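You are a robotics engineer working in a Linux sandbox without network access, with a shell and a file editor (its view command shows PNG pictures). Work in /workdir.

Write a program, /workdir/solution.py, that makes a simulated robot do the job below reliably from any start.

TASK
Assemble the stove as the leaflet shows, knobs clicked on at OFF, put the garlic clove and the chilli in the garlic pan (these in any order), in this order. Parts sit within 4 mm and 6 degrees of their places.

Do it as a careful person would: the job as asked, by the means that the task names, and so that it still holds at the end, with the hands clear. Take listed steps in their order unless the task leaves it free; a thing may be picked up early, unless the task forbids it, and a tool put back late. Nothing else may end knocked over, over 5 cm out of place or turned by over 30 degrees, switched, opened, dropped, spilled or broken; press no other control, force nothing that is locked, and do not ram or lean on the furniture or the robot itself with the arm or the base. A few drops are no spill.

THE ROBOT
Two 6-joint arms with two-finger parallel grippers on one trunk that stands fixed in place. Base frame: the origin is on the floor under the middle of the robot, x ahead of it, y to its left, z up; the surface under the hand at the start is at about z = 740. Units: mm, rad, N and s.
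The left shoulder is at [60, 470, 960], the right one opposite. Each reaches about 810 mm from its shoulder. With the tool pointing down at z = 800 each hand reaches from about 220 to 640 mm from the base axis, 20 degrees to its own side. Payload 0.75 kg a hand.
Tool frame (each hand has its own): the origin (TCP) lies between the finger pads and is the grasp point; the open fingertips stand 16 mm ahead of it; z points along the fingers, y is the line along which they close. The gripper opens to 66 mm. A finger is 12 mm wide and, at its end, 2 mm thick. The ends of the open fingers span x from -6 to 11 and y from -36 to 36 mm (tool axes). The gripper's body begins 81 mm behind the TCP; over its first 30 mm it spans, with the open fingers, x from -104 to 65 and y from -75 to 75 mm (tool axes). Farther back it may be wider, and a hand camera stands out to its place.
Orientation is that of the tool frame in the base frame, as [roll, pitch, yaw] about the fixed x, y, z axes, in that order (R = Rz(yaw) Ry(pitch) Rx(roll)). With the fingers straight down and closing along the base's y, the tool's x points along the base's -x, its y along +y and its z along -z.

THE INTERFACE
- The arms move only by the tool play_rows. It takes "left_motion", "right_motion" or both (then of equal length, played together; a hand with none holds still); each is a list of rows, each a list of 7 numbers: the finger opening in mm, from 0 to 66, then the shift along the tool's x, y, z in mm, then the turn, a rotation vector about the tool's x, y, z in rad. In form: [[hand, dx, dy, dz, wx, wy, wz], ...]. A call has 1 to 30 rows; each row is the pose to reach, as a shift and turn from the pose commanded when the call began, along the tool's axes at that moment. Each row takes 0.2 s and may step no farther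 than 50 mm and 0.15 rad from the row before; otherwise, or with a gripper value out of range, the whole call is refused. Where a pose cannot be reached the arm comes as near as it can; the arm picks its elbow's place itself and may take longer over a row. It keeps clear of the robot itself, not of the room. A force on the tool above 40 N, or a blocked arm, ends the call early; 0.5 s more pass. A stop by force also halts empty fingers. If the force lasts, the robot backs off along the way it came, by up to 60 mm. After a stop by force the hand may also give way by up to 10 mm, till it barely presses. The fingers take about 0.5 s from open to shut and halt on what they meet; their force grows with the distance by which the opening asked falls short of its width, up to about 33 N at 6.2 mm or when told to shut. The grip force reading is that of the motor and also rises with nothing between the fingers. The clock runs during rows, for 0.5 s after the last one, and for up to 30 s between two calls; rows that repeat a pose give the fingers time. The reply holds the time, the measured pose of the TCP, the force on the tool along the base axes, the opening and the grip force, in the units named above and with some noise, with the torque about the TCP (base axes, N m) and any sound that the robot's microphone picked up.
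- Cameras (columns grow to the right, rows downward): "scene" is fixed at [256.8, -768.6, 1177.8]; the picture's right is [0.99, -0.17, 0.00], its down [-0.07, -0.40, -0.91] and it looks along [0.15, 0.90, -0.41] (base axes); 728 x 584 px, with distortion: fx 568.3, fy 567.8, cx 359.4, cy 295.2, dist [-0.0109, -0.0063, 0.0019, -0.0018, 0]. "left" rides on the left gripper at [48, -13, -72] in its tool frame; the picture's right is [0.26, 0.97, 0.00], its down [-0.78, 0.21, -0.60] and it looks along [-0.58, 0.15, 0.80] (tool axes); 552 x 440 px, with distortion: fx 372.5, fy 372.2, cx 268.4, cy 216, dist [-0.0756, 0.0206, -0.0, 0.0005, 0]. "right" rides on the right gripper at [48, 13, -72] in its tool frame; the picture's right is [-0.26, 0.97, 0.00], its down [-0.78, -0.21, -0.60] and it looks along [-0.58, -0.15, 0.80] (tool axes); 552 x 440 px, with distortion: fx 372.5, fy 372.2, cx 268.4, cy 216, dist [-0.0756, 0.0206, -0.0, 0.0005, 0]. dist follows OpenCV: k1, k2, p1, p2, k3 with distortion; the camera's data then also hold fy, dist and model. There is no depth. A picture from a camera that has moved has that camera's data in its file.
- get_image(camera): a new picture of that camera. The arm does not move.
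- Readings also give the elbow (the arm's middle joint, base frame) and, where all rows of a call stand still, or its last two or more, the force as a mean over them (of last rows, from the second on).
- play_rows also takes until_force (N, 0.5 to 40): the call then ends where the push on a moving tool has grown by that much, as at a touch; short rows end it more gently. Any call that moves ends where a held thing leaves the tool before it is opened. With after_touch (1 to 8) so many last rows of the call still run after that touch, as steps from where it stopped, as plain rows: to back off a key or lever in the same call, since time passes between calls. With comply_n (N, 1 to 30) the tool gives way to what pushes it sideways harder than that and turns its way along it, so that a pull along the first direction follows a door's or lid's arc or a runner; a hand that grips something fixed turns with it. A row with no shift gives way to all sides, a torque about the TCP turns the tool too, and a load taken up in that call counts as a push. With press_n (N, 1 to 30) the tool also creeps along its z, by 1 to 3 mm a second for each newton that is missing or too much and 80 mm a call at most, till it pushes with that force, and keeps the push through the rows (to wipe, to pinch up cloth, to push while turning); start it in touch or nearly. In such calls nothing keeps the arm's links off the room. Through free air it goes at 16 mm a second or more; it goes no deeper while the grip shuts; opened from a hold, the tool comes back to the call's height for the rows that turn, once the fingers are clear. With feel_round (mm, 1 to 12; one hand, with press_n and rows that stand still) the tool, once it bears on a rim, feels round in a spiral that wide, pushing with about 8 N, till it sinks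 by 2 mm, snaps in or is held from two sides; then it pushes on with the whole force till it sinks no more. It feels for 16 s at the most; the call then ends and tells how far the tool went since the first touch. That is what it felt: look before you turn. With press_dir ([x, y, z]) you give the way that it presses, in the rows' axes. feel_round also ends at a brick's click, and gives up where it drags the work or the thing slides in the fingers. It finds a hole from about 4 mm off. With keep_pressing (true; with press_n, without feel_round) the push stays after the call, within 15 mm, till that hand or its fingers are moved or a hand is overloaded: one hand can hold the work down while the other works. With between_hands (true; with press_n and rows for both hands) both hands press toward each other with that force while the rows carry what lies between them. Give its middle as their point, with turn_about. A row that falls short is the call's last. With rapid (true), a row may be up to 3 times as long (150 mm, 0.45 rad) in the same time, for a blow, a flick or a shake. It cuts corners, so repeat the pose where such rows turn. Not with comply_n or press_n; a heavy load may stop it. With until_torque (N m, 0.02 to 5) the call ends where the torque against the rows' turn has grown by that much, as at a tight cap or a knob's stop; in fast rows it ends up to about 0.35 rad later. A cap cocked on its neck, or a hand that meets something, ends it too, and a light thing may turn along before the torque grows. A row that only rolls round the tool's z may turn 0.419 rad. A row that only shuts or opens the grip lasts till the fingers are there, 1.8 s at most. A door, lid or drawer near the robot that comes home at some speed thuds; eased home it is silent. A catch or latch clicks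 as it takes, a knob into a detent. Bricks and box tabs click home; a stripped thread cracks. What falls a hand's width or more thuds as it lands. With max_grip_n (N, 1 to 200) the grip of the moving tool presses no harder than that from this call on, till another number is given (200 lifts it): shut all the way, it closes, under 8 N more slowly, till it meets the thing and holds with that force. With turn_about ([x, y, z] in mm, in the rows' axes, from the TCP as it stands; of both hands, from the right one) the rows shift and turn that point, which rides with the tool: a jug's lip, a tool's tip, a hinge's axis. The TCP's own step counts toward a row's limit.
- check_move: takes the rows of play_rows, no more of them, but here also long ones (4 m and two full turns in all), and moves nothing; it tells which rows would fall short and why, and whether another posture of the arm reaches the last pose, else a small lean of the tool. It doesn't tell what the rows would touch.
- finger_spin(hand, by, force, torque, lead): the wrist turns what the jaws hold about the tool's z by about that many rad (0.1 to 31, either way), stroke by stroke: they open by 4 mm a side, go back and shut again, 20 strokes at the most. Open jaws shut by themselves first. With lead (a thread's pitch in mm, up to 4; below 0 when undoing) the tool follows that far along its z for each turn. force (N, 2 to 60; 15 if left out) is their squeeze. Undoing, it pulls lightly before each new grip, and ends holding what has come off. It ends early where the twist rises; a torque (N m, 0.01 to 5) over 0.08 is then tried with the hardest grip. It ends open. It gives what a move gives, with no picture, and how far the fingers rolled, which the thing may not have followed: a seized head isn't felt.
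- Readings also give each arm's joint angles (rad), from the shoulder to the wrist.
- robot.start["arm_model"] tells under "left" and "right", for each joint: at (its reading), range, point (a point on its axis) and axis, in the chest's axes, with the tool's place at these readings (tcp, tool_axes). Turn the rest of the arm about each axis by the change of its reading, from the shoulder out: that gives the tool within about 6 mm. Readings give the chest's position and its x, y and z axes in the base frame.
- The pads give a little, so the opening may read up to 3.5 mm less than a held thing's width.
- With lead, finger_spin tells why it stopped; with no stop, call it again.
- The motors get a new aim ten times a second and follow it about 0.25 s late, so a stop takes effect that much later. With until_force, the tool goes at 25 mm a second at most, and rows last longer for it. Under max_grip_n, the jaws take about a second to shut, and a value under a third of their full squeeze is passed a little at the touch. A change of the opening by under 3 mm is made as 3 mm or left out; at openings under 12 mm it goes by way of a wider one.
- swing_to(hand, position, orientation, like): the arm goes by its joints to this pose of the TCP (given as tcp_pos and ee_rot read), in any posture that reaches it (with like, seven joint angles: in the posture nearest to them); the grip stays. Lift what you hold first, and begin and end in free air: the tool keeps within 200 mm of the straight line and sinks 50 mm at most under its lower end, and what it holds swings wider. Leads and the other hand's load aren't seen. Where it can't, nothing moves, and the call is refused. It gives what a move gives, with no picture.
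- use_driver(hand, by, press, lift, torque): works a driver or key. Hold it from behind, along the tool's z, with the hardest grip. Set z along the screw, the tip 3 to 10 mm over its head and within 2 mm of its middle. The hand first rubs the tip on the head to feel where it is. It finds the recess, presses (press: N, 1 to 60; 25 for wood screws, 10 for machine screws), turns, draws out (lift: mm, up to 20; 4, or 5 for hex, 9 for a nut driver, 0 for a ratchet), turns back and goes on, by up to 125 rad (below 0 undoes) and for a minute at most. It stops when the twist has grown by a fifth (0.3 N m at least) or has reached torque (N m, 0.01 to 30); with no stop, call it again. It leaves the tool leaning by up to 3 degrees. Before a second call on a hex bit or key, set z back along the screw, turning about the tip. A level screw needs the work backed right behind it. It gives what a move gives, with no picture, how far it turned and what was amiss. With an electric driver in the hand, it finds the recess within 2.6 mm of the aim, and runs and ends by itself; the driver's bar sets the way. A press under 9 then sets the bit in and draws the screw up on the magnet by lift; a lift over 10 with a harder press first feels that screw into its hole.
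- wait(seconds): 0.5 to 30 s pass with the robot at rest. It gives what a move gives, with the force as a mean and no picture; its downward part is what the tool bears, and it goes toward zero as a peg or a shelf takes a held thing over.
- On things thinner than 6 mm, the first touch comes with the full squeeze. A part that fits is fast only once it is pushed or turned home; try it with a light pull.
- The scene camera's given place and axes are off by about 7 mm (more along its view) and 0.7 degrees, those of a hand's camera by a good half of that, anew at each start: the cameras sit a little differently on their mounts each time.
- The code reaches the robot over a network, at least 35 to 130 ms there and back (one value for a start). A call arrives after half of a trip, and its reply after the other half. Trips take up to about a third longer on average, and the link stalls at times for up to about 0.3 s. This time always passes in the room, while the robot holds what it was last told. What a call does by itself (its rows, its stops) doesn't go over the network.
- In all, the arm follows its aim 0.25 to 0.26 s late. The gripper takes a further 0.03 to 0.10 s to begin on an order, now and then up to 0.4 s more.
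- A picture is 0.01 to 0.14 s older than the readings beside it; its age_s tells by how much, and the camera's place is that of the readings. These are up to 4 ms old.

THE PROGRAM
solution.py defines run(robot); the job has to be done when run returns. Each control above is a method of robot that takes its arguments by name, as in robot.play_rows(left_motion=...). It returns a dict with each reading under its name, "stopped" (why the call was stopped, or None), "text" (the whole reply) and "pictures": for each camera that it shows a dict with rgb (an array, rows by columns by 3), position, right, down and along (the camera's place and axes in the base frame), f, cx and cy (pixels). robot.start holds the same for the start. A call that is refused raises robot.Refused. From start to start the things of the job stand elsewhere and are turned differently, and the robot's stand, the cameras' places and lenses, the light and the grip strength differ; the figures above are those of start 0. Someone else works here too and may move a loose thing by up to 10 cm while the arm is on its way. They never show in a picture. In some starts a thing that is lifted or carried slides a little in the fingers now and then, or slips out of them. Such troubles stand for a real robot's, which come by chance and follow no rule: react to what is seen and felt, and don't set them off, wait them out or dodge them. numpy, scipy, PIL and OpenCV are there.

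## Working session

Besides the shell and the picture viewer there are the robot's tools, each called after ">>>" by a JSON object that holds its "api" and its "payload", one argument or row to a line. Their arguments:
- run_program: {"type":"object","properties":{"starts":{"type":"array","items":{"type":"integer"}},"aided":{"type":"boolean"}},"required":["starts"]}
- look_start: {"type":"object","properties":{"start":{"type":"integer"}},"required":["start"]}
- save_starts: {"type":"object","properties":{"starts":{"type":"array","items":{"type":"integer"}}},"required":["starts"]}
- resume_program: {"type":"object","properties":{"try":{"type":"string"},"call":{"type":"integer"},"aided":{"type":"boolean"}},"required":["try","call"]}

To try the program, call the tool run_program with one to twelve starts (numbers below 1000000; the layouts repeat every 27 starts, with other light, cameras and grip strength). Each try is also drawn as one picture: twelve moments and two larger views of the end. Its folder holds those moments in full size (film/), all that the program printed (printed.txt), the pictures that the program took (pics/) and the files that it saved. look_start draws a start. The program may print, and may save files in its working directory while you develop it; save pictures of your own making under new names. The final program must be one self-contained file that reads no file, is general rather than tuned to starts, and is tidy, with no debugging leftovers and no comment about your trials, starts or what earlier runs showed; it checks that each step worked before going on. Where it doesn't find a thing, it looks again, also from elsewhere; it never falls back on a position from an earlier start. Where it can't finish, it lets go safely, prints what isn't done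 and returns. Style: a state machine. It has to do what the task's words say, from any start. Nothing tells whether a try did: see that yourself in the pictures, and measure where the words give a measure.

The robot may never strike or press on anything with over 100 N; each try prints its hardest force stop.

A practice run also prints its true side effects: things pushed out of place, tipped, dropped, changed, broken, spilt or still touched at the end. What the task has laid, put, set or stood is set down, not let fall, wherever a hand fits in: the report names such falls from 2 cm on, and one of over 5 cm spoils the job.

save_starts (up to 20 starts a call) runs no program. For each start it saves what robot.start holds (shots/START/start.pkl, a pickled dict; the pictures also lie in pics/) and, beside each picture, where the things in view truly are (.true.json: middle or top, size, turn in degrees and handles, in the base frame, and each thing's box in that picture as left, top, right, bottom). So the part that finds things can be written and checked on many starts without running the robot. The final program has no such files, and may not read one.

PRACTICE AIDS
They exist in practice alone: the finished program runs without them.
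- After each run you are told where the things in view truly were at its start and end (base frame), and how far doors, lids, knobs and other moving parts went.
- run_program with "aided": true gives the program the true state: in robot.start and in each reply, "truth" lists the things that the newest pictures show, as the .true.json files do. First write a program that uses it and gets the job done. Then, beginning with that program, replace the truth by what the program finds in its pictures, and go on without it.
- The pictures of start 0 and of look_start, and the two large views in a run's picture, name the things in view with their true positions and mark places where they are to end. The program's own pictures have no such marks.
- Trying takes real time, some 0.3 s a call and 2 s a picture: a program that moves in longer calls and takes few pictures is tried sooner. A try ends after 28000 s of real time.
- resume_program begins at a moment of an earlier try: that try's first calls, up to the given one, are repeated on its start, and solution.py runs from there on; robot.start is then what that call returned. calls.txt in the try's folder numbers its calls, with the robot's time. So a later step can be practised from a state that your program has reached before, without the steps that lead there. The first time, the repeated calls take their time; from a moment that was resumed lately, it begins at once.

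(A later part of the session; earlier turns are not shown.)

```bash
cd /workdir && cat src/a_geometry.py src/c_stove.py src/d_arm.py
```

```text
"""Assembles the two-burner table stove as its leaflet shows and puts garlic and chilli in the pan.

Units are mm and rad; poses are 4 x 4 matrices in the base frame unless named otherwise.
"""
import copy
import enum
import itertools

import cv2
import numpy as np
from scipy.optimize import least_squares
from scipy.spatial.transform import Rotation


# ---------------------------------------------------------------- geometry

def shift(x=0.0, y=0.0, z=0.0):
    pose = np.eye(4)
    pose[:3, 3] = x, y, z
    return pose


def turn(x=0.0, y=0.0, z=0.0):
    pose = np.eye(4)
    pose[:3, :3] = cv2.Rodrigues(np.array([x, y, z], float))[0]
    return pose


def from_vector(vector):
    """Pose from three shifts and a rotation vector."""
    pose = turn(*vector[3:])
    pose[:3, 3] = vector[:3]
    return pose


def to_vector(pose):
    return np.r_[pose[:3, 3], Rotation.from_matrix(pose[:3, :3]).as_rotvec()]


def inverse(pose):
    back = np.eye(4)
    back[:3, :3] = pose[:3, :3].T
    back[:3, 3] = -pose[:3, :3].T @ pose[:3, 3]
    return back


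def apply(pose, points):
    return np.asarray(points, float) @ pose[:3, :3].T + pose[:3, 3]


def moved(pose, offset):
    """The pose shifted along the base axes."""
    return shift(*offset) @ pose


def blend(start, end, part):
    step = to_vector(inverse(start) @ end)
    return start @ from_vector(step * part)


def heading(pose):
    return np.arctan2(pose[1, 0], pose[0, 0])


def lean(pose):
    """Angle between a thing's own z axis and the vertical."""
    return np.arccos(np.clip(pose[2, 2], -1, 1))


def upright(x, y, z, yaw=0.0):
    return shift(x, y, z) @ turn(z=yaw)


def wrap(angle, period=2 * np.pi):
    return (angle + period / 2) % period - period / 2


def unit(vectors):
    return vectors / (np.linalg.norm(vectors, axis=-1, keepdims=True) + 1e-9)


DOWN = np.diag([-1.0, 1.0, -1.0, 1.0])


# ---------------------------------------------------------------- arm kinematics

UPPER_ARM = np.array([60.0, 0.0, 300.0])
FOREARM = 300.0
HAND = 199.8
FLANGE = turn(y=np.pi / 2)
JOINT_LOW = np.array([-2.9, -1.7, 0.40, -2.9, -1.7, -2.95])
JOINT_HIGH = np.array([2.9, 1.15, 2.95, 2.9, 2.08, 2.95])


def shoulder(mirror):
    return np.array([60.0, -470.0 * mirror, 960.0])


def forward(mirror, joints):
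    """Tool pose at these joint angles; mirror is 1 for the right arm and -1 for the left."""
    return (shift(*shoulder(mirror)) @ turn(z=mirror * joints[0]) @ turn(y=joints[1]) @ shift(*UPPER_ARM)
            @ turn(y=joints[2] - np.pi / 2) @ shift(FOREARM) @ turn(x=mirror * joints[3])
            @ turn(y=joints[4]) @ turn(x=mirror * joints[5]) @ shift(HAND) @ FLANGE)


def backward(mirror, pose):
    """Joint angles for a tool pose with the elbow up; the arm is stretched if the pose is too far."""
    wrist = pose[:3, 3] - HAND * pose[:3, 2] - shoulder(mirror)
    bearing = np.arctan2(wrist[1], wrist[0])
    upper = np.linalg.norm(UPPER_ARM)
    crank = np.arctan2(UPPER_ARM[0], UPPER_ARM[2])
    bend = np.arccos(np.clip((wrist @ wrist - upper ** 2 - FOREARM ** 2) / (2 * upper * FOREARM), -1, 1))
    rise = (np.arctan2(wrist[2], np.hypot(wrist[0], wrist[1]))
            + np.arctan2(FOREARM * np.sin(bend), upper + FOREARM * np.cos(bend)))
    rest = (turn(z=bearing) @ turn(y=bend - rise)).T[:3, :3] @ pose[:3, :3] @ FLANGE[:3, :3].T
    return np.array([mirror * bearing, np.pi / 2 - rise - crank, bend + crank,
                     mirror * np.arctan2(rest[1, 0], -rest[2, 0]), np.arccos(np.clip(rest[0, 0], -1, 1)),
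                     mirror * np.arctan2(rest[0, 1], rest[0, 2])])


def loads(joints):
    """Roughly the torque in N m that the arm's own weight puts on each joint."""
    _, lift, bend, roll, nod, _ = joints
    slope = lift + bend - np.pi / 2
    elbow = 3.75 * np.cos(slope) + 0.7 * (np.cos(slope) * np.cos(nod) - np.sin(slope) * np.cos(roll) * np.sin(nod))
    return np.array([0, elbow + 1.3 * np.cos(lift) + 6.5 * np.sin(lift), elbow,
                     -0.7 * np.cos(slope) * np.sin(roll) * np.sin(nod),
                     0.7 * (np.cos(slope) * np.cos(roll) * np.cos(nod) - np.sin(slope) * np.sin(nod)), 0])


def within_limits(joints):
    return bool(np.all(joints > JOINT_LOW) and np.all(joints < JOINT_HIGH) and joints[4] > 0.2)


# ---------------------------------------------------------------- the stove body and the hand

TABLE_Z, TRAY_Z, TOP_Z = 740.0, 744.0, 810.0
HEAD_Z, BOWL_Z, CAP_Z, GRATE_Z = 783.0, 793.0, 820.0, 844.0
HALF_DEPTH, HALF_WIDTH = 140.0, 240.0
BURNER_X, SPINDLE_X, SIDE_Y = 35.0, -104.0, 130.0
LARGE, SMALL = 1, -1


def strokes(lines, y=0.0):
    """Both edges of the printed strokes along these lines."""
    middle = joined(path(line, TOP_Z + 0.3, step=2.0) for line in lines).at(shift(-0.15, y + 0.1))
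    left = 0.55 * np.cross([0, 0, 1], middle.directions)
    return joined(Edges(middle.points + kind * left, middle.directions, kind, (0, 0, 1)) for kind in (LIGHT, DARK))


def oval(x, y, height, width):
    return [(x + height * np.cos(a), y + width * np.sin(a)) for a in np.linspace(0, 2 * np.pi, 13)]


DIAL_LETTERS = [oval(-74.6, 6.6, 3.0, 2.9), [(-78, 1.2), (-71.6, 1.2), (-71.6, -3.4)],
                [(-78, -4.9), (-71.6, -4.9), (-71.6, -9.6)], [(-107.5, 35.3), (-99.3, 35.3)],
                [(-107.5, 30.0), (-99.3, 30.0)], [(-107.5, 26.2), (-99.3, 26.2)], [(-103.5, 34), (-103.5, 31.3)],
                [(-127.3, 5.7), (-133.4, 5.7), (-133.4, 1.3)], oval(-130.7, -3.1, 2.9, 2.7)]
NAME_LETTERS = [[(-99.8, 90.0), (-106.6, 90.0), (-106.6, 85.0)], [(-107, 83.5), (-100, 80.6), (-107, 77.7)],
                [(-107, 75.0), (-100.3, 75.0), (-100.3, 71.0)],
                [(-106.6, 53), (-106.6, 58.1), (-100.3, 58.1), (-100.3, 53)],
                [(-107, -177.4), (-100, -177.4)], [(-107, -183.6), (-100, -183.6)],
                [(-107, -186.4), (-100, -189.4), (-107, -192.5)], [(-99.8, -195.2), (-106.8, -195.2), (-106.8, -200)],
                [(-99.8, -202.0), (-106.8, -202.0), (-106.8, -207)]]
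LETTERING = strokes(DIAL_LETTERS, SIDE_Y) + strokes(DIAL_LETTERS, -SIDE_Y) + strokes(NAME_LETTERS)


def rectangle(half_x, half_y):
    return [(half_x, half_y), (-half_x, half_y), (-half_x, -half_y), (half_x, -half_y)]


def circle(radius, z, count=16):
    return ring(radius, z, count=count).points


CORNERS = rectangle(HALF_DEPTH - 0.2, HALF_WIDTH - 0.2)
OUTLINE = joined(path([CORNERS[k], CORNERS[(k + 1) % 4]], TOP_Z, LIGHT, 6.0, face)
                 for k, face in enumerate([(0, 0.8, 1), (0, 0, 1), (0, -0.8, 1), (1, 0, 0.9)]))
WELL = path(circle(68.2, TOP_Z), kind=DARK, step=6.5, closed=True)
STOVE = OUTLINE + WELL.at(shift(BURNER_X, SIDE_Y)) + WELL.at(shift(BURNER_X, -SIDE_Y))

OPEN = 66.0
PADS_X, TIPS_Z = 3.0, 14.0
MOUNTS = {"left": from_vector(np.array([48.5, -12.65, -72.95, -0.5439, -0.4186, 1.2643])),
          "right": from_vector(np.array([48.4, 12.65, -72.25, -0.4483, -0.5823, 1.7593]))}
FINGER_OUTLINE = np.array([(13.3, 11.8, -6.4), (8.7, 1.2, 16.8), (-1.5, 0.9, 16.1), (-15.1, 4.5, -23.4)])
FINGER_HULL = np.r_[FINGER_OUTLINE, [(20, 28, -40), (20, 5, -40), (-22, 6, -42), (-22, 30, -42), (30, 7, -62),
                                     (30, 28, -62), (-27, 9, -75), (-27, 28, -75)]]


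def finger_pair(points, opening):
    return [(points + [0, opening / 2, 0]) * [1, side, 1] for side in (1, -1)]


def finger_edges(opening):
    return joined(path(outline, kind=kind, step=1.6, face=(0.5, 0, -1))
                  for outline, kind in zip(finger_pair(FINGER_OUTLINE, opening), (DARK, LIGHT)))


# ---------------------------------------------------------------- one arm: its calibration, moves and camera

class Calibration:
    """Where an arm's tool and camera truly are for given joint readings, in the stove's frame."""

    SPREAD = np.r_[0.01, 0.03, 0.03, 0.06, 0.06, 0.06,            # offsets of the joints
                   1e-6, 0.001, 0.002, 0.015, 0.015, 1e-6,        # their give under load
                   30, 30, 4, 0.004, 0.004, 0.1,                  # the arm's foot
                   3.5, 2.5, 4, 0.005, 0.005, 0.005]              # the camera's mount
    JITTER = np.r_[0.3, 0.3, 0.3, 0.002, 0.002, 0.002]

    def __init__(self, side):
        self.side, self.mirror = side, 1 if side == "right" else -1
        self.origin = np.eye(4)
        self.finger_match = None
        self.adopt(np.zeros(len(self.SPREAD)))

    def start_from(self, origin):
        self.origin = origin
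        self.adopt(self.errors)

    def adopt(self, errors):
        self.errors = errors
        self.offsets, self.give, foot, mount = errors.reshape(4, 6)
        pivot = shift(*shoulder(self.mirror))
        self.foot = self.origin @ pivot @ from_vector(foot) @ inverse(pivot)
        self.mount = MOUNTS[self.side] @ from_vector(mount)

    def tool(self, joints):
        return self.foot @ forward(self.mirror, joints + self.offsets + self.give * loads(joints))

    def joints(self, tool):
        true = backward(self.mirror, inverse(self.foot) @ tool)
        return true - self.offsets - self.give * loads(true - self.offsets)

    def solve(self, sightings):
        """Fits all errors to the fingers as seen and to (joints, match) pairs that locate the camera."""
        def weight(match, floor):
            spread = np.linalg.inv(match.information / 4 + 1e-6 * np.eye(6)) + np.diag(floor ** 2)
            return np.linalg.cholesky(np.linalg.inv(spread)).T

        weights = [weight(match, self.JITTER) for _, match in sightings]
        finger_weight = weight(self.finger_match, self.JITTER / 3)

        def misses(scaled):
            self.adopt(scaled * self.SPREAD)
            rows = [scaled, finger_weight @ to_vector(inverse(self.finger_match.pose) @ self.mount)]
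            for (joints, match), weights_here in zip(sightings, weights):
                miss = weights_here @ to_vector(inverse(match.pose) @ self.tool(joints) @ self.mount)
                rows.append(miss / (1 + miss @ miss / 25) ** 0.4)
            return np.concatenate(rows)

        self.adopt(least_squares(misses, self.errors / self.SPREAD, method="lm").x * self.SPREAD)


class Arm:
    """Moves the tool through true poses, allowing for the sag and the friction of the joints."""

    SAG = np.array([0, 2.3, 3.0, 0, 10, 0]) * 1e-3

    def __init__(self, robot, side):
        self.robot, self.side = robot, side
        self.calibration = Calibration(side)
        self.mirror = self.calibration.mirror
        self.drift = np.eye(4)
        self.extra_sag, self.empty_sag = np.zeros(6), np.zeros(6)
        self.friction = np.array([4, 11, 10, 3, 3, 4]) * 1e-3
        self.opening = OPEN
        self.read(robot.start)
        self.command, self.in_step = self.joints - self.sag(self.joints), False

    def read(self, reply):
        pose = shift(*reply[self.side + "_tcp_pos"])
        pose[:3, :3] = Rotation.from_euler("xyz", reply[self.side + "_ee_rot"]).as_matrix()
        self.joints = backward(self.mirror, pose)
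        self.width = reply[self.side + "_gripper_width"]
        self.reply = reply

    @property
    def pose(self):
        return self.drift @ self.calibration.tool(self.joints)

    @property
    def shoulder(self):
        return apply(self.calibration.foot, shoulder(self.mirror))

    def joints_for(self, pose):
        return self.calibration.joints(inverse(self.drift) @ pose)

    def reaches(self, pose):
        return within_limits(self.joints_for(pose))

    def sag(self, joints):
        return self.SAG * loads(joints) + self.extra_sag

    def play(self, commands, **options):
        """Plays joint commands as rows; tells whether all of them were played."""
        steps, last = [], self.command
        for command in commands:
            step = to_vector(inverse(forward(self.mirror, last)) @ forward(self.mirror, command))
            count = int(max(np.linalg.norm(step[:3]) / 42, np.linalg.norm(step[3:]) / 0.13)) + 1
            steps += list(np.linspace(last, command, count + 1)[1:])
            last = command
        for first in range(0, len(steps), 30):
            chunk = steps[first:first + 30]
            origin = inverse(forward(self.mirror, self.command))
            rows = [[self.opening] + to_vector(origin @ forward(self.mirror, step)).tolist() for step in chunk]
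            self.read(self.robot.play_rows(**{self.side + "_motion": rows}, **options))
            self.command = chunk[-1]
            if self.reply["stopped"] or "press_n" in options:
                self.command, self.in_step = self.joints - self.sag(self.joints), False
                return not self.reply["stopped"]
        return True

    def synchronise(self):
        """Makes the commanded pose known again, by a swing to where the arm already is."""
        if not self.in_step:
            command = self.joints - self.sag(self.joints)
            pose = forward(self.mirror, command)
            try:
                self.read(self.robot.swing_to(hand=self.side, position=pose[:3, 3].tolist(),
                                              orientation=Rotation.from_matrix(pose[:3, :3]).as_euler("xyz").tolist()))
            except self.robot.Refused:
                return
            self.command, self.in_step = command, not self.reply["stopped"]

    def follow(self, poses, free=True, **options):
        """One row for each pose; in free air the sag and friction that show at the end are learnt."""
        resting, ways, commands = self.joints, np.zeros(6), []
        for pose in poses:
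            joints = self.joints_for(pose)
            moving = np.abs(joints - resting) > 0.0015
            ways, resting = np.where(moving, np.sign(joints - resting), ways), np.where(moving, joints, resting)
            commands.append(resting - self.sag(resting) + ways * self.friction)
        done = self.play(commands + commands[-1:], **options)
        if done and free:
            surprise = np.clip(self.joints - resting, -0.02, 0.02) * np.abs(ways)
            self.extra_sag += 0.4 * surprise
            self.friction = np.clip(self.friction - 0.12 * surprise * ways, 0.001, 0.02)
        return done

    def line(self, start, end, step=30.0):
        change = to_vector(inverse(start) @ end)
        count = int(max(np.linalg.norm(change[:3]) / step, np.linalg.norm(change[3:]) / (step * 0.004))) + 1
        return [blend(start, end, (k + 1) / count) for k in range(count)]

    def move(self, pose, step=30.0, free=True, **options):
        return self.follow(self.line(self.pose, pose, step), free, **options)

    def settle(self, pose, tolerance=0.8, point=(0, 0, TIPS_Z), tries=5):
        """Moves till this point of the tool lies within the tolerance of where the pose has it."""
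        for _ in range(tries):
            if np.linalg.norm(apply(self.pose, point) - apply(pose, point)) < tolerance:
                break
            if not self.move(pose, 15.0):
                return False
        return True

    def grip(self, opening, force=200.0):
        """Opens or shuts the fingers with the arm at rest."""
        if self.opening > 0:
            self.empty_sag = self.extra_sag.copy()
        self.opening, self.extra_sag = float(opening), self.empty_sag.copy()
        return self.play([self.joints - self.sag(self.joints)] * 4, max_grip_n=force)

    def picture(self):
        """A new picture, with the joint readings that belong to it."""
        picture = self.robot.get_image(camera=self.side)["pictures"][self.side]
        tool = given_pose(picture) @ inverse(self.given_mount)
        self.joints = backward(self.mirror, tool)
        return picture

    @property
    def given_mount(self):
        start = self.robot.start
        tool = shift(*start[self.side + "_tcp_pos"])
        tool[:3, :3] = Rotation.from_euler("xyz", start[self.side + "_ee_rot"]).as_matrix()
        return inverse(tool) @ given_pose(start["pictures"][self.side])

    def view(self, picture, joints):
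        tool = self.drift @ self.calibration.tool(joints)
        return View(picture, tool @ self.calibration.mount).without(
            apply(tool, hull) for hull in finger_pair(FINGER_HULL, self.width))


def given_pose(picture):
    pose = shift(*picture["position"])
    axes = np.array([picture["right"], picture["down"], picture["along"]]).T
    pose[:3, :3] = Rotation.from_matrix(axes).as_matrix()
    return pose
```

```bash
cd /workdir && cat src/b_vision.py src/e_parts.py
```

```text
# ---------------------------------------------------------------- edge models and their fit to pictures

ANY, LIGHT, DARK, WARM, COLD = 0, 1, -1, 2, -2
FAINT = 0.02
WARMTH = np.array([1, -0.35, -0.65], np.float32)


class Edges:
    """Points on a thing's edges, in its own frame.

    Each has a direction, a kind (the side to its left as seen from above is LIGHT, DARK, WARM, COLD or
    ANY) and the normal of a face that has to be turned to the camera for it to show. A point with a girth lies on the
    axis of a round rod and shows that far to its left.
    """

    def __init__(self, points, directions, kinds, faces=(0, 0, 1), girths=0.0):
        self.points = np.asarray(points, float)
        self.directions, self.faces = (np.broadcast_to(np.asarray(each, float), self.points.shape)
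                                       for each in (directions, faces))
        self.kinds, self.girths = (np.broadcast_to(each, len(self.points)) for each in (kinds, girths))

    def __add__(self, other):
        return Edges(*(np.concatenate([mine, theirs]) for mine, theirs in zip(self.arrays(), other.arrays())))

    def __getitem__(self, chosen):
        return Edges(*(array[chosen] for array in self.arrays()))

    def arrays(self):
        return self.points, self.directions, self.kinds, self.faces, self.girths

    def at(self, pose):
        axes = pose[:3, :3].T
        return Edges(apply(pose, self.points), self.directions @ axes, self.kinds, self.faces @ axes, self.girths)

    def seen_from(self, eye):
        left = unit(np.cross(self.directions, self.points - eye))
        return Edges(self.points + self.girths[:, None] * left, self.directions, self.kinds, self.faces)


def joined(pieces):
    pieces = list(pieces)
    return sum(pieces[1:], pieces[0])


def path(corners, z=None, kind=ANY, step=4.0, face=(0, 0, 1), closed=False):
    corners = np.array(corners, float)
    if z is not None:
        corners = np.c_[corners, np.full(len(corners), z)]
    if closed:
        corners = np.r_[corners, corners[:1]]
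    pieces = []
    for start, end in zip(corners, corners[1:]):
        count = max(1, round(np.linalg.norm(end - start) / step))
        parts = (np.arange(count)[:, None] + 0.5) / count
        pieces.append(Edges(start + (end - start) * parts, unit(end - start), kind, face))
    return joined(pieces)


def rod(start, end, radius, kind=ANY, step=4.0):
    """Both outlines of a round rod that is of this kind."""
    axis = path([start, end], step=step)
    return joined(Edges(axis.points, axis.directions, -side * kind, girths=side * radius) for side in (1, -1))


def rounded(corners, z, kind, step=2.5):
    """The outline of a body with a rounded edge; corners are (x, y, rounding), counter-clockwise."""
    line = path(corners, step=step, closed=True)
    along = unit(line.directions * [1, 1, 0])
    roundings = line.points[:, 2]
    core = line.points * [1, 1, 0] + [0, 0, z] + np.cross([0, 0, 1], along) * roundings[:, None]
    return Edges(core, along, kind, girths=-roundings)


def ring(radius, z, kind=ANY, outward=0.0, up=1.0, count=48):
    """A level circle, inside to the left; outward and up give the face that it belongs to."""
    angles = np.arange(count) * 2 * np.pi / count
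    radial = np.c_[np.cos(angles), np.sin(angles), np.zeros(count)]
    return Edges(radial * radius + [0, 0, z], np.cross([0, 0, 1], radial), kind, radial * outward + [0, 0, up])


def rounded_ring(radius, z, rounding, kind, count):
    core = ring(radius - rounding, z, count=count)
    return Edges(core.points, core.directions, kind, girths=-rounding)


class Match:
    """A fitted pose with its information matrix; for each edge point, whether it faces the camera, whether
    it is in view, and the strength of the edge that lies where it should."""

    def __init__(self, pose, information, facing, visible, strengths):
        self.pose, self.information = pose, information
        self.facing, self.visible, self.strengths = facing, visible, strengths
        self.seen, self.found = self.shares(slice(None), FAINT)

    def shares(self, points, contrast):
        """The share of these points that is in view, and the share of that which shows with this contrast."""
        visible = self.visible[points].sum()
        found = np.minimum(self.strengths[points] / contrast, 1).sum()
        return visible / max(self.facing[points].sum(), 1), found / max(visible, 1)


class View:
    """One picture and the pose of the camera that took it."""

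    def __init__(self, picture, pose):
        self.pose = pose
        self.light = cv2.GaussianBlur(picture["rgb"].astype(np.float32) ** 2, (0, 0), 0.8)
        self.rgb = np.sqrt(self.light)
        self.tones = np.log(self.rgb + 25)
        self.lens = np.array([[picture["f"], 0, picture["cx"]], [0, picture["fy"], picture["cy"]], [0, 0, 1]])
        self.distortion = np.array(picture["dist"], float)
        self.clear = np.zeros(self.rgb.shape[:2], np.float32)
        self.clear[2:-2, 2:-2] = 1

    def project(self, points):
        local = apply(inverse(self.pose), points)
        depth = np.maximum(local[..., 2], 1.0)
        x, y = local[..., 0] / depth, local[..., 1] / depth
        k1, k2, p1, p2 = self.distortion[:4]
        square = np.minimum(x * x + y * y, 1.6)
        gain = 1 + k1 * square + k2 * square * square
        bent = np.stack([x * gain + 2 * p1 * x * y + p2 * (square + 2 * x * x),
                         y * gain + p1 * (square + 2 * y * y) + 2 * p2 * x * y], -1)
        pixels = np.clip(bent * np.diag(self.lens)[:2] + self.lens[:2, 2], -9999, 9999)
        return np.where(local[..., 2:] > 1, pixels, -9999)

    @staticmethod
    def sample(image, pixels):
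        grid = pixels.astype(np.float32).reshape(len(pixels), -1, 2)
        values = cv2.remap(image, grid, None, cv2.INTER_LINEAR, borderMode=cv2.BORDER_REPLICATE)
        return values.reshape(pixels.shape[:-1] + image.shape[2:])

    def shows(self, points):
        return self.sample(self.clear, self.project(points)) > 0.99

    def colours(self, points):
        """Colours at those of the points that are in view."""
        return self.sample(self.rgb, self.project(points))[self.shows(points)]

    def without(self, hulls, margin=4):
        """This view with the parts left out that lie behind these sets of points."""
        view = copy.copy(self)
        view.clear = self.clear.copy()
        for points in hulls:
            points = points[apply(inverse(self.pose), points)[:, 2] > 5]
            if len(points) >= 3:
                outline = cv2.convexHull(self.project(points).round().astype(np.int32))
                cv2.fillConvexPoly(view.clear, outline, 0)
                cv2.polylines(view.clear, [outline], True, 0, 2 * margin)
        return view

    def facing(self, edges):
        return (unit(self.pose[:3, 3] - edges.points) * unit(edges.faces)).sum(1) > 0.1

    def trace(self, edges, reach):
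        """Seeks each edge point across its direction: pixels, normals, which are in view, strengths."""
        pixels = self.project(edges.points)
        along = unit(self.project(edges.points + 0.5 * edges.directions) - pixels)
        normals = np.c_[along[:, 1], -along[:, 0]]
        steps = np.arange(-reach - 1, reach + 1.1, 0.5)
        line = pixels[:, None] + normals[:, None] * steps[:, None]
        profile = sum(self.sample(self.light, line + aside * along[:, None]) for aside in (-1.2, 0, 1.2)) / 3
        level = cv2.dilate(profile, np.ones((1, 13)))[:, 1:-1]
        slope = (profile[:, 2:] - profile[:, :-2]) / (2 * level + 50 * np.sqrt(level) + 100)
        warmth = np.log(np.sqrt(profile) + 25) @ WARMTH
        kinds = edges.kinds[:, None]
        signed = np.sign(kinds) * np.where(np.abs(kinds) == WARM, warmth[:, 2:] - warmth[:, :-2], slope.mean(2))
        strength = np.where(kinds == ANY, np.sqrt((slope ** 2).mean(2)), signed)
        steps, clear = steps[1:-1], self.sample(self.clear, line[:, 1:-1]) > 0.99
        peaks = np.zeros(strength.shape, bool)
        peaks[:, 1:-1] = (strength[:, 1:-1] >= strength[:, 2:]) & (strength[:, 1:-1] > strength[:, :-2])
        merit = np.where(peaks & clear & (strength > FAINT),
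                         np.sqrt(np.abs(strength)) * np.exp(-0.5 * (steps / reach) ** 2), 0)
        rows, best = np.arange(len(pixels)), np.clip(merit.argmax(1), 1, len(steps) - 2)
        before, top, after = (strength[rows, best + k] for k in (-1, 0, 1))
        offsets = steps[best] + np.clip(0.25 * (before - after) / np.minimum(before - 2 * top + after, -1e-9), -0.5, 0.5)
        seen = self.facing(edges) & clear[:, len(steps) // 2]
        return pixels + normals * offsets[:, None], normals, seen, top * seen * (merit[rows, best] > 0)

    def fit(self, edges, pose, spread, reaches=(8, 5, 3, 2)):
        """Refines a thing's pose; spread is how far it may be off, as three shifts and three turns of its own."""
        prior = np.diag(1 / np.square(spread, dtype=float))
        change = np.zeros(6)
        for reach in reaches:
            shown = edges.seen_from(apply(inverse(pose @ from_vector(change)), self.pose[:3, 3]))
            pixels, normals, seen, strengths = self.trace(shown.at(pose @ from_vector(change)), reach)

            def misses(vector):
                return ((self.project(apply(pose @ from_vector(vector), shown.points)) - pixels) * normals).sum(1)

            for scale in (reach, reach / 2, reach / 3, reach / 3):
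                miss = misses(change)
                slopes = np.stack([(misses(change + 1e-4 * axis) - miss) / 1e-4 for axis in np.eye(6)], 1)
                weights = (strengths > 0) / (1 + (miss / scale) ** 2) ** 2 / (0.4 + reach / 4) ** 2
                information = slopes.T @ (slopes * weights[:, None])
                change = change - np.linalg.solve(information + prior, slopes.T @ (weights * miss) + prior @ change)
        close = np.abs(misses(change)) < 0.6 * reach
        pose = pose @ from_vector(change)
        return Match(pose, information, self.facing(shown.at(pose)) | seen, seen, strengths * close)

    def locate(self, edges, spread, reaches):
        """Refines the camera's own pose by edges that are known to stand still."""
        match = self.fit(edges.at(inverse(self.pose)), self.pose, spread, reaches)
        match.pose = self.pose @ inverse(match.pose) @ self.pose
        return match

    def plan(self, centre, z, radius, cell):
        """Pixels of a level square as seen from above; rows run along x and columns along y."""
        steps = np.arange(-round(radius / cell), round(radius / cell) + 1) * cell
        return self.project(np.stack(np.broadcast_arrays(centre[0] + steps[:, None], centre[1] + steps, z), -1))

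    def edge_fields(self, centre, z, radius, cell):
        """For such a square: where it is in view, its edges by doubled angle, its steps of light and of warmth."""
        pixels = self.plan(centre, z, radius, cell)
        clear = cv2.erode((self.sample(self.clear, pixels) > 0.99).astype(np.float32), np.ones((3, 3)))
        tones = cv2.GaussianBlur(self.sample(self.tones, pixels), (0, 0), 0.7)
        dx, dy = np.gradient(tones, axis=(0, 1))
        gain = clear / ((dx * dx + dy * dy).mean(2) + 0.03 ** 2)
        fields = [(dx * dx - dy * dy).mean(2) * gain, (2 * dx * dy).mean(2) * gain]
        fields += [slope.mean(2) * np.sqrt(gain) for slope in (dx, dy)]
        dx, dy = dx @ WARMTH, dy @ WARMTH
        fields += [slope * clear / np.sqrt(dx * dx + dy * dy + 0.03 ** 2) for slope in (dx, dy)]
        return [clear] + [cv2.GaussianBlur(field, (0, 0), 0.7) for field in fields]

    def search(self, edges, centre, radius, yaws, cell, count=6, share=0.7):
        """The likeliest upright poses, within radius of centre, of a thing standing at the height of centre."""
        edges = edges[(unit(edges.faces)[:, 2] > 0.6) & (np.abs(edges.directions[:, 2]) < 0.7)].seen_from((0, 0, 1e5))
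        border = int(np.linalg.norm(edges.points[:, :2], axis=1).max() / cell) + 2
        half = max(1, round(radius / cell))
        size = 2 * half + 1
        levels = np.round(edges.points[:, 2] / 2) * 2
        fields = {level: self.edge_fields(centre, centre[2] + level, (half + border) * cell, cell)
                  for level in set(levels)}
        scores = np.zeros((len(yaws), size, size), np.float32)
        for score, yaw in zip(scores, yaws):
            turned = edges.at(turn(z=yaw))
            seen = np.zeros_like(score)
            corners = np.round(turned.points[:, :2] / cell).astype(int) + border
            for (row, column), (ny, nx, _), kind, level in zip(corners, (turned.directions * [1, -1, 0]).tolist(),
                                                                edges.kinds.tolist(), levels):
                clear, cosine, sine, light_x, light_y, warm_x, warm_y = (
                    field[row:row + size, column:column + size] for field in fields[level])
                if kind == ANY:
                    score += (nx * nx - ny * ny) * cosine + 2 * nx * ny * sine
                elif abs(kind) == WARM:
                    score += kind / WARM * nx * warm_x + kind / WARM * ny * warm_y
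                else:
                    score += kind * nx * light_x + kind * ny * light_y
                seen += clear
            score /= np.maximum(seen, share * len(corners))
        poses = []
        apart = max(2, border // 4)
        for _ in range(count):
            k, row, column = np.unravel_index(scores.argmax(), scores.shape)
            if scores[k, row, column] < 0.15:
                break
            poses.append(upright(centre[0] + (row - half) * cell, centre[1] + (column - half) * cell, centre[2], yaws[k]))
            alike = np.abs(wrap(np.array(yaws) - yaws[k])) < 0.5
            scores[alike, max(0, row - apart):row + apart + 1, max(0, column - apart):column + apart + 1] = 0
        return poses


# ---------------------------------------------------------------- the kinds of parts

class Solid:
    """An upright block with rounded corners, or a ring if it is hollow, in its owner's frame."""

    def __init__(self, top, radius=0.0, half=(0, 0), at=(0, 0), hollow=-np.inf):
        self.top, self.radius, self.half, self.at, self.hollow = top, radius, np.array(half), np.array(at), hollow

    def distance(self, points):
        plan = points[:, :2] - self.at
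        beyond = np.abs(plan) - self.half
        aside = np.linalg.norm(np.maximum(beyond, 0), axis=1) + np.minimum(beyond.max(1), 0) - self.radius
        return np.maximum(np.maximum(aside, self.hollow - np.linalg.norm(plan, axis=1)), points[:, 2] - self.top)

    def corners(self):
        ways = apply(turn(z=np.pi / 16), circle(1, 0))
        plan = ways * self.radius + np.sign(ways) * np.r_[self.half, 0] + np.r_[self.at, 0]
        if self.half.any():
            plan = path(plan, step=25, closed=True).points
        return np.r_[plan, plan + [0, 0, self.top]]


def pinch(point, past, tilt=0.0, slope=0.0):
    """Tool pose that pinches across y at a point, with the fingertips that far past it.

    The fingers lean by tilt about the line of closing, and that line rises toward -y by slope.
    """
    return shift(*point) @ turn(x=-slope) @ turn(y=tilt) @ DOWN @ shift(-PADS_X, 0, past - TIPS_Z)


def pinches(point, lowest, headings, tilts):
    """Level pinches round a point whose fingertips reach down to the height lowest."""
    return [shift(*point) @ turn(z=way) @ pinch((0, 0, 0), (point[2] - lowest - 5 * abs(np.sin(tilt))) / np.cos(tilt), tilt)
            for way in headings for tilt in tilts]


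def rim_pinches(radius, height, past, slope, bearings, tilts):
    """Pinches on a sloping wall, with the hand either way round."""
    return [turn(z=bearing - np.pi / 2) @ pinch((0, radius, height), past, tilt, slope)
            @ shift(PADS_X) @ turn(z=flip) @ shift(-PADS_X)
            for bearing in bearings for tilt in tilts for flip in (0, np.pi)]


ROUND = np.arange(24) * np.pi / 12
BOTH_WAYS = (0, np.pi)
TILTS = (0, -0.15, 0.15, -0.3, 0.3, -0.45, -0.58)


class Kind:
    """What a sort of part looks like, the room that it takes and how it is held.

    A mark is the part of its edges that tells the heading of an otherwise round thing; slack is by how many
    mm its outline may differ from the model, and hue bounds the ratios of red to green and to blue on it.
    """

    def __init__(self, name, edges, solids, grasps, width, gape, period=0.0, mark=None, slack=0.4, hue=None,
                 contrast=0.03, force=200.0, levels=(TRAY_Z, TOP_Z)):
        self.name, self.body, self.mark, self.solids, self.grasps = name, edges, mark, solids, grasps
        self.width, self.gape, self.period, self.slack, self.hue, self.force = width, gape, period, slack, hue, force
        self.contrast, self.levels, self.edges = contrast, levels, edges + mark if mark else edges
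        self.corners = np.concatenate([solid.corners() for solid in solids])
        self.radius = np.linalg.norm(self.corners[:, :2], axis=1).max()
        self.height = self.corners[:, 2].max()

    def reaches(self, view, pose, miss):
        """How many pixels to seek for the edges, round by round, if the pose may be that many mm off."""
        scale = view.lens[0, 0] / np.linalg.norm(view.pose[:3, 3] - pose[:3, 3])
        last = max(2.0, self.slack * scale / 0.6)
        return np.geomspace(max(miss * scale, 2 * last), last, 4)

    def refine(self, view, pose, spread):
        spread = np.array(spread) * [1, 1, 1, 1, 1, 1 if self.period else 1e-3]
        return view.fit(self.edges, pose, spread, self.reaches(view, pose, 1.5 * spread[0]))

    def merit(self, view, match):
        """From 0 to 1: how sure it is that the match shows such a thing."""
        seen, found = match.shares(slice(len(self.body.points)), self.contrast)
        if self.hue and seen > 0:
            red, green, blue = view.colours(apply(match.pose, self.body.points)).T + 8
            ratios = np.median([red / green, red / blue], axis=1) if len(red) else np.zeros(2)
            if np.any(ratios < self.hue[0]) or np.any(ratios > self.hue[1]):
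                return 0.0
        return found * min(1.0, 0.5 + 0.65 * seen) * (seen > 0.15)

    def marked(self, match):
        """From 0 to 1: how sure the heading of the match is."""
        seen, found = match.shares(slice(len(self.body.points), None), 0.08)
        return found * min(1.0, 2 * seen) if self.mark else 1.0

    def candidates(self, view, centre, radius):
        """Things of this kind that seem to stand about centre, the best first."""
        size = np.linalg.norm(self.body.points[:, :2], axis=1).max()
        cell = float(np.clip(size / 18, 1.3, 3.0))
        yaws = np.arange(0, self.period, min(0.2, 2.2 * cell / self.radius)) if self.period else [0.0]
        sparse = self.edges[::max(1, len(self.edges.points) // 90) | 1]
        things = []
        for pose in view.search(sparse, centre, radius, yaws, cell, 4, 0.5):
            match = self.refine(view, pose, (4, 4, 1.5, 0.01, 0.01, 0.15))
            if self.mark and self.merit(view, match) > 0.4:
                foot = match.pose[:3, 3]
                turned = [self.refine(view, upright(*foot, heading(guess)), (2, 2, 1, 0.01, 0.01, 0.15))
                          for guess in view.search(self.mark, foot, cell, yaws, cell, 3, 0.4)]
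                match = max(turned + [match], key=lambda each: self.marked(each) + self.merit(view, each))
            things.append(Thing(self, match.pose, self.merit(view, match), self.marked(match) > 0.55))
        return sorted(things, key=Thing.rank, reverse=True)


class Thing:
    """A part that has been seen: how sure that is, whether its heading is known and which step it serves."""

    def __init__(self, kind, pose, merit=1.0, headed=True):
        self.kind, self.pose, self.merit, self.headed = kind, pose, merit, headed
        self.step = None

    def rank(self):
        return self.merit + 0.2 * self.headed

    def distance(self, points):
        local = apply(inverse(self.pose), points)
        return np.min([solid.distance(local) for solid in self.kind.solids], axis=0)

    def hulls(self):
        return [apply(self.pose, solid.corners()) for solid in self.kind.solids]

    def clashes(self, other):
        """Whether the two claim the same place."""
        here, there = self.pose[:3, 3], other.pose[:3, 3]
        middles = np.array([here + [0, 0, 9], there + [0, 0, 9]])
        return abs(here[2] - there[2]) < 10 and min(np.linalg.norm(here - there) - 18, other.distance(middles)[0],
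                                                    self.distance(middles)[1]) < 0


def head(name, crown, spigot, bore):
    edges = (ring(bore, 43.5, DARK, count=20) + ring(spigot - 1.4, 43.5, count=36) + ring(crown, 36.6)
             + ring(spigot, 37, outward=1, up=0, count=36) + ring(crown, 25.5, outward=1, up=-0.2))
    return Kind(name, edges, [Solid(43.5, crown)], pinches((0, 0, 31), 23, ROUND, TILTS), 2 * crown, OPEN)


def cap(name, radius, height, rounding):
    return Kind(name, rounded_ring(radius, height, rounding, WARM, 60), [Solid(11, radius)],
                pinches((0, 0, 3.5), 1, ROUND, TILTS), 2 * radius, OPEN, slack=0.6, hue=((1.0, 1.4), (2.0, 30)), contrast=0.1)


def food(name, outline, half_length, hue, contrast):
    return Kind(name, rounded(outline, 9, WARM), [Solid(18, 10, (half_length - 10, 0))],
                pinches((-4, 0, 9), 2.5, BOTH_WAYS, TILTS), 19, 36, 2 * np.pi, slack=2.0, hue=hue, contrast=contrast, force=5.0)


def support_edges():
    arms = []
    for k in range(8):
        inner, outer = (51, 126) if k % 2 else (34.4, 90)
        lines = [path([(inner, 1.8), (inner, -1.8)], 33.6, DARK, face=(1, 0, 0.3))]
        for side in (1, -1):
            lines += [path([(inner + 1, 1.8 * side), (outer - 8, 1.8 * side)], 33.6, side, 5.5, (0, -side, 0.3)),
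                      path([(inner + 1, 1.8 * side), (outer - 14, 1.8 * side)], 24.1, side, 5.5, (0, side, 0))]
            if k % 2 == 0:
                lines.append(rod((88.3, 8 * side, 3), (88.3, 80 * side, 3), 2.7, DARK, 8))
        arms.append(joined(lines).at(turn(z=k * np.pi / 4)))
    return joined(arms)


def handle_edges():
    core = np.array([(97, 4.1, 41), (125, 5.3, 47.2), (160, 6.5, 53), (205, 5.8, 60)])
    sides = path(core[::-1], step=6) + path(core * [1, -1, 1], step=6)
    return Edges(sides.points, sides.directions, COLD, girths=-3.1)


SPOON_SIDE = np.array([(-109.4, 2.9, 3), (-105, 7.2, 4), (20, 7.3, 4), (31.5, 8.3, 4), (41, 12.4, 3), (53.3, 18, 3),
                       (67.5, 21.8, 3), (82, 22.6, 3), (94.6, 20.2, 3), (104.8, 12.8, 3), (110, 4.2, 3)])

BOWL = Kind("drip bowl", ring(75.7, 25.5, count=72) + ring(33, 2, count=36) + ring(51, 2, count=48)
            + ring(75.7, 17.5, outward=1, up=-0.1, count=48), [Solid(27, 76, hollow=55)],
            rim_pinches(73.2, 19.8, 8, 0.75, ROUND, (0, -0.3, 0.3)), 6, 16)
LARGE_HEAD, SMALL_HEAD = head("large burner head", 28, 21.3, 8.1), head("small burner head", 22, 15.5, 6.6)
LARGE_CAP, SMALL_CAP = cap("large burner cap", 29.4, 5.6, 4.0), cap("small burner cap", 23.1, 5.0, 3.1)
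SUPPORT = Kind("pan support", support_edges(), [Solid(34, half=(91, 91))],
               [turn(z=way) @ grasp for way in ROUND[::6] for grasp in pinches((43, 0, 29), 20, BOTH_WAYS, TILTS)],
               4, 28, np.pi / 2)
KNOB = Kind("stove knob", rounded_ring(19.2, 2.3, 4.7, DARK, 40)[np.abs(circle(1, 0, 40)[:, 1]) > 0.4]
            + path(rectangle(15.5, 4.1), 25, LIGHT, 4.0, closed=True),
            [Solid(8, 19), Solid(25, 2, (15, 4))], pinches((0, 0, 17), 9, BOTH_WAYS, TILTS), 11, 30, 2 * np.pi,
            path(rectangle(7, 1.55), 25, LIGHT, 2.0, closed=True).at(shift(9)), slack=0.7, contrast=0.06)
SPOON = Kind("stirring spoon", rounded(np.r_[SPOON_SIDE * [1, -1, 1], SPOON_SIDE[::-1]], 6, WARM, 5),
             [Solid(11, 7.5, (102, 0)), Solid(11, 22, (8, 0), (80, 0))],
             [grasp for x in (8, -25, -55, -80) for grasp in pinches((x, 0, 5), 1, BOTH_WAYS, TILTS)], 14, 28, 2 * np.pi,
             slack=0.9, hue=((1.1, 1.5), (2.2, 8)), contrast=0.1, levels=(TRAY_Z + 8, GRATE_Z))
PAN = Kind("garlic pan", ring(85.9, 35.3, count=72) + ring(80.8, 35, count=60),
           [Solid(38, 87, hollow=66), Solid(61, 10, (62, 0), (145, 0))],
           rim_pinches(78.5, 25, 12, 0.5, ROUND[2:-1], (0, -0.25, 0.25, -0.5, 0.5)), 5, 26, 2 * np.pi,
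           handle_edges(), slack=0.8, levels=(TABLE_Z, GRATE_Z))
GARLIC = food("garlic clove", [(-18, 4, 3), (-14.4, -4.3, 5), (-8.2, -8.9, 8), (-1, -10.5, 8), (7.2, -7.4, 6), (13.3, -1.2, 3),
                               (17.8, 6.3, 1), (8.1, 7.8, 4), (-2, 9.4, 7), (-12, 10, 6)], 18, ((0.9, 1.0), (1.45, 2.6)), 0.04)
CHILLI = food("chilli", [(-28.1, 2.8, 5), (-25.1, -3.1, 7), (-19.1, -7.2, 8), (-7.9, -9, 8), (3.9, -8, 7), (17.1, -3.7, 4),
                         (29.7, 4.6, 1), (15, 5.6, 3.5), (-2, 6.6, 7), (-21.2, 9.7, 8), (-26, 8, 6)], 30, ((2.0, 2.0), (30, 30)), 0.25)
```

```bash
cd /workdir && cat src/f_scene.py src/g_setup.py src/h_plan.py
```

```text
# ---------------------------------------------------------------- what stands where, and ways round it

def box_points(xs, ys, zs):
    return np.array(list(itertools.product(xs, ys, zs)), float)


HAND_BODY = np.r_[box_points((-30, 0, 33), np.linspace(-78, 78, 9), (-76, -105)),
                  box_points((47, 68), (-28, 0, 28), (-70, -97)),
                  box_points((-112, -85, -55), (-30, 0, 30), (-95, -140)),
                  box_points((-35, 35), (-35, 35), (-140, -180, -220))]
FINGER_BODY = np.array([(-2, 1, 14), (8, 1, 14), (3, 3, 14), (-8, 2, 0), (12, 2, 0), (3, 10, 0), (-15, 3, -20),
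                        (16, 3, -20), (3, 19, -20), (-24, 4, -42), (28, 4, -42), (-20, 27, -42), (26, 27, -42)], float)


def on_stove(point):
    return abs(point[0]) < HALF_DEPTH and abs(point[1]) < HALF_WIDTH


class Scene:
    """The things seen so far, in the stove's frame."""

    BODY = Solid(TOP_Z, half=(HALF_DEPTH, HALF_WIDTH))
    SPINDLE = Solid(TOP_Z + 11, 3, at=(SPINDLE_X, SIDE_Y))

    def __init__(self):
        self.things = []

    def add(self, new):
        """Takes a thing in unless a surer one holds its place."""
        rivals = [thing for thing in self.things if thing.clashes(new)]
        if all(thing.step is None and thing.rank() < new.rank() for thing in rivals):
            self.things = [thing for thing in self.things if thing not in rivals] + [new]

    def distance(self, points, but=None):
        """How far each point is from the table, the stove and all known things but one."""
        folded = np.c_[points[:, 0], np.abs(points[:, 1]), points[:, 2]]
        in_well = np.linalg.norm(folded[:, :2] - [BURNER_X, SIDE_Y], axis=1) < 55
        distances = [points[:, 2] - TABLE_Z - 1, self.BODY.distance(points) + 20 * in_well, self.SPINDLE.distance(folded)]
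        low, high = points.min(0) - 40, points.max(0) + 40
        for thing in self.things:
            middle, size = thing.pose[:3, 3], thing.kind.radius + thing.kind.height
            if thing is not but and np.all(middle + size > low) and np.all(middle - size < high):
                distances.append(thing.distance(points))
        return np.min(distances, axis=0)

    def room(self, tools, points, but=None):
        """The least room round these points of the tool frame at any of these poses."""
        return self.distance(np.concatenate([apply(tool, points) for tool in tools]), but).min()


def fingers(opening):
    return np.concatenate(finger_pair(FINGER_BODY, opening))


def hand(opening):
    return np.r_[HAND_BODY, fingers(opening)]


def aimed(arm, target, distance, swing, pitch, row=-0.2):
    """Tool pose that shows the target from that far off, at that height in the picture."""
    toward = np.asarray(target) - arm.shoulder
    tool = turn(z=np.arctan2(toward[1], toward[0]) + swing) @ turn(y=-pitch) @ DOWN
    return moved(tool, target - apply(tool @ arm.calibration.mount, distance * unit(np.array([0, row, 1]))))


def viewpoint(arm, scene, target, distance, swing=0.0, pitch=-0.35):
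    """The free and reachable pose for a look at the target that comes nearest to this swing and pitch."""
    choices = itertools.product((0, -0.4, 0.4, -0.8, 0.8), np.arange(-0.6, 0.95, 0.1), (1, 1.2, 1.45, 1.75, 0.85))
    for more, tilt, scale in sorted(choices, key=lambda c: abs(c[0]) + 1.5 * abs(c[1] - pitch) + 2 * abs(c[2] - 1)):
        pose = aimed(arm, target, distance * scale, swing + more, tilt)
        if arm.reaches(pose) and pose[2, 3] > TABLE_Z + 85 and scene.room([pose], hand(OPEN)) > 30:
            return pose
    return None


def route(arm, scene, goal, load=None, pace=1.0):
    """Poses that lead to the goal: up as far as need be, across by the joints, and down."""
    start, points = arm.pose, hand(max(arm.width, arm.opening))
    if load:
        points = np.r_[points, apply(inverse(start) @ load.pose, load.kind.corners)]
    best, most = None, -np.inf
    for height in min(start[2, 3], goal[2, 3]) + np.arange(0, 260, 12):
        ends = [moved(pose, (0, 0, max(0.0, height - pose[2, 3]))) for pose in (start, goal)]
        first, last = (np.clip(arm.joints_for(pose), JOINT_LOW, JOINT_HIGH) for pose in ends)
        count = int(np.max(np.abs(last - first) / [0.07, 0.08, 0.1, 0.12, 0.12, 0.13]) / pace) + 2
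        across = [arm.drift @ arm.calibration.tool(joints) for joints in np.linspace(first, last, count)]
        room = scene.room(across, points, load)
        if room > most:
            best, most = across, room
        if room >= 22:
            break
    return arm.line(start, best[0], 22 * pace)[:-1] + best + arm.line(best[-1], goal, 20 * pace)


# ---------------------------------------------------------------- finding the stove and calibrating the arms on it

def match_fingers(pictures, side):
    """The camera's pose in the tool frame, from the outline of the open fingers in several pictures."""
    brightest = dict(pictures[0], rgb=np.max([picture["rgb"] for picture in pictures], axis=0))
    return View(brightest, MOUNTS[side]).locate(finger_edges(OPEN), (3.5, 2.5, 4, 0.004, 0.004, 0.004), (35, 25, 16, 8, 4, 2))


def locate_roughly(view, stove):
    """Locates the camera in the stove's frame, given a rough pose of the stove."""
    view = copy.copy(view)
    view.pose = inverse(stove) @ view.pose
    return view.locate(STOVE, (20, 20, 15, 0.08, 0.08, 0.08), (30, 20, 12, 6, 3, 2))


def evidence(match):
    return match.seen * (match.found - 0.5)


def find_stove(views):
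    """The stove's pose that the views agree on best, or None."""
    best, least = None, 0.2
    for view in views:
        eye, along = view.pose[:3, 3], view.pose[:3, 2]
        middle = eye + along * (TOP_Z - eye[2]) / along[2]
        for stove in view.search(STOVE[::2], (middle[0], middle[1], 0), 330, np.arange(-0.4, 0.41, 0.1), 7, 6, 0.15):
            total = sum(max(0, evidence(locate_roughly(other, stove))) for other in views)
            if total > least:
                best, least = stove, total
    return best


def sight_stove(view, trusted):
    """Locates the camera by the bare stove, or gives None; unless its pose is trusted, the stove is sought."""
    if trusted:
        match = view.locate(STOVE, (5, 5, 5, 0.02, 0.02, 0.02), (12, 6, 3, 2))
    else:
        stoves = [np.eye(4)] + view.search(STOVE[::2], (0, 0, 0), 70, (-0.08, 0, 0.08), 6, 3, 0.1)
        match = max((locate_roughly(view, stove) for stove in stoves), key=evidence)
    return match if match.seen > 0.1 and match.found > 0.7 else None


def calibrate(arm, shots):
    """Fits the arm's calibration to (picture, joints) pairs; tells how many of them show the stove."""
    arm.calibration.finger_match = match_fingers([picture for picture, _ in shots], arm.side)
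    for trusted in (False, True):
        matches = [(joints, sight_stove(arm.view(picture, joints), trusted)) for picture, joints in shots]
        sightings = [(joints, match) for joints, match in matches if match]
        arm.calibration.solve(sightings)
    return len(sightings)


CALIBRATION_VIEWS = {
    "left": [((35, -130), 260, 0.7, -0.2), ((-60, -130), 230, -0.5, -0.5), ((20, -130), 230, 0.0, 0.35),
             ((0, 0), 300, -1.2, -0.1), ((35, 130), 250, 1.2, -0.3), ((35, 130), 250, -0.3, 0.4),
             ((-40, 130), 280, 0.0, -0.6)],
    "right": [((-40, -170), 330, 0.0, 0.1), ((-100, -190), 230, 0.5, 0.3), ((20, -170), 300, -0.6, 0.4),
              ((-90, -200), 220, -0.3, 0.6), ((0, -160), 350, 0.9, 0.2), ((-120, -220), 260, 0.0, -0.2),
              ((35, -150), 300, 0.2, 0.75)]}


# ---------------------------------------------------------------- the leaflet's steps, and who carries what

class Place:
    """Where a part is set down. It engages from the height entry on; it is let go at the height gap, or in touch."""

    def __init__(self, pose, entry=0.0, gap=None, clicks=False, tolerance=3.0, angle=0.075):
        self.pose, self.entry, self.gap, self.clicks = pose, entry, gap, clicks
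        self.tolerance, self.angle = tolerance, angle

    def equals(self, kind):
        """All poses of such a part that count as this one."""
        period = kind.period or ROUND[1]
        return [self.pose @ turn(z=yaw) for yaw in np.arange(0, 2 * np.pi - 0.01, period)]

    def holds(self, thing):
        twist = wrap(heading(thing.pose) - heading(self.pose), thing.kind.period) if thing.kind.period else 0.0
        return (np.linalg.norm(thing.pose[:3, 3] - self.pose[:3, 3]) < self.tolerance
                and np.hypot(twist, lean(thing.pose)) < self.angle)


class Step:
    """One part to be brought to one of its places, if need be by way of a depot that both arms reach."""

    def __init__(self, name, kind, places, depots=()):
        self.name, self.kind, self.places, self.depots = name, kind, places, depots
        self.thing, self.done, self.tries = None, False, 0


def loose(x, y, z, yaws=(0.0,), gap=None):
    return [Place(upright(x, y, z, yaw), gap=gap, tolerance=14.0, angle=np.inf) for yaw in yaws]


def leaflet():
    """The steps in their order. The food is laid ready on the stove before the pan's handle bars the way."""
    def burner(side, z, yaw=0.0):
        return upright(BURNER_X, side * SIDE_Y, z, yaw)

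    sides = {LARGE: "large", SMALL: "small"}
    panel = loose(-102, -195, TOP_Z)
    steps = [Step(f"drip bowl in the {name} well", BOWL, [Place(burner(side, BOWL_Z), 17, gap=13)],
                  loose(-112, -203, TOP_Z)) for side, name in sides.items()]
    steps += [Step(f"{kind.name} on its jet", kind, [Place(burner(side, HEAD_Z), TOP_Z - HEAD_Z)], panel)
              for side, kind in ((LARGE, LARGE_HEAD), (SMALL, SMALL_HEAD))]
    steps += [Step(f"{kind.name} on its head", kind, [Place(burner(side, CAP_Z), 7)], panel)
              for side, kind in ((LARGE, LARGE_CAP), (SMALL, SMALL_CAP))]
    steps += [Step(f"pan support over the {name} burner", SUPPORT, [Place(burner(side, TOP_Z), 6)])
              for side, name in sides.items()]
    steps += [Step(f"knob on the {name} burner's spindle", KNOB,
                   [Place(upright(SPINDLE_X, side * SIDE_Y, TOP_Z + 1), 10, clicks=True)],
                   loose(-102, -200, TOP_Z, ROUND)) for side, name in sides.items()]
    steps.append(Step("spoon in its rest", SPOON, [Place(upright(0, 0, TOP_Z + 2), 7)],
                      loose(-30, -160, GRATE_Z, [np.pi / 2])))
    steps += [Step(f"{kind.name} laid ready", kind, loose(x, y, TOP_Z, (yaw, yaw + np.pi), gap=1.0))
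              for kind, x, y, yaw in ((GARLIC, -118, -180, 0.5), (CHILLI, -100, -218, 0.3))]
    steps.append(Step("pan on the small burner", PAN, [Place(burner(SMALL, GRATE_Z, np.radians(-125)))],
                      loose(BURNER_X, -SIDE_Y, GRATE_Z, ROUND)))
    steps += [Step(f"{kind.name} in the pan", kind,
                   [Place(burner(SMALL, GRATE_Z + 3, yaw) @ shift(0, aside), gap=1.0, tolerance=30.0, angle=np.inf)
                    for yaw in ROUND for aside in (-22, 22)])
              for kind in (GARLIC, CHILLI)]
    return steps


BACK = 45.0


class Move:
    """An arm, its grasp in the thing's frame, and the place and pose that it brings the thing to."""

    def __init__(self, cost, arm, grasp, place, goal):
        self.cost, self.arm, self.grasp, self.place, self.goal = cost, arm, grasp, place, goal


def effort(arm, scene, thing, pose, grasp):
    """How awkward it is to hold the thing so at this pose; infinite if the arm can't."""
    tool = pose @ grasp
    tools = [tool, tool @ shift(z=-BACK / 2), tool @ shift(z=-BACK)]
    postures = np.array([arm.joints_for(each) for each in (tool, tools[-1], moved(tool, (0, 0, BACK)))])
    if not all(within_limits(joints) for joints in postures) or np.ptp(postures[:, 5]) > 2:
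        return np.inf
    there = Thing(thing.kind, pose)
    body = min(scene.room(tools, HAND_BODY, thing), there.distance(apply(tool, HAND_BODY)).min())
    tips = scene.room(tools, fingers(thing.kind.gape), thing)
    if body < 7 or tips < 0:
        return np.inf
    margin = np.minimum(postures - JOINT_LOW, JOINT_HIGH - postures).min()
    return (lean(tool @ DOWN) + 0.06 / (margin + 0.06) + 0.08 * np.abs(postures[0, [3, 5]]).sum() + 8 / body
            + 0.004 * np.linalg.norm(grasp[:2, 3]) * (thing.kind is SPOON))


def best_move(arm, scene, thing, start, places):
    """The least awkward way for this arm to bring the thing from start to one of the places, or None."""
    picks = sorted(((effort(arm, scene, thing, start, grasp), k) for k, grasp in enumerate(thing.kind.grasps)))
    goals = [(place, goal) for place in places for goal in place.equals(thing.kind)
             if scene.room([goal], thing.kind.corners + [0, 0, 4], thing) > 0 or len(places) == 1]
    best = None
    for rank, (cost, k) in enumerate(picks):
        if cost == np.inf or best and (cost > best.cost - 0.2 or rank * len(goals) > 250):
            break
        grasp = thing.kind.grasps[k]
        for place, goal in goals:
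            total = cost + effort(arm, scene, thing, moved(goal, (0, 0, place.gap or 0)), grasp)
            if total < (best.cost if best else np.inf):
                best = Move(total, arm, grasp, place, goal)
    return best


def plan(arms, scene, step, thing):
    """The next move for the step: straight to its place, or to a depot from which the left arm goes on."""
    exact = step.places[0].angle < np.inf
    moves = [best_move(arm, scene, thing, thing.pose, step.places) for arm in arms if arm.side == "left" or not exact]
    if not any(moves):
        for depot in step.depots:
            onward = best_move(arms[0], scene, thing, depot.pose, step.places)
            for arm in arms if onward else ():
                move = best_move(arm, scene, thing, thing.pose, [depot])
                if move:
                    move.cost += onward.cost
                    moves.append(move)
    return min(filter(None, moves), key=lambda move: move.cost, default=None)
```

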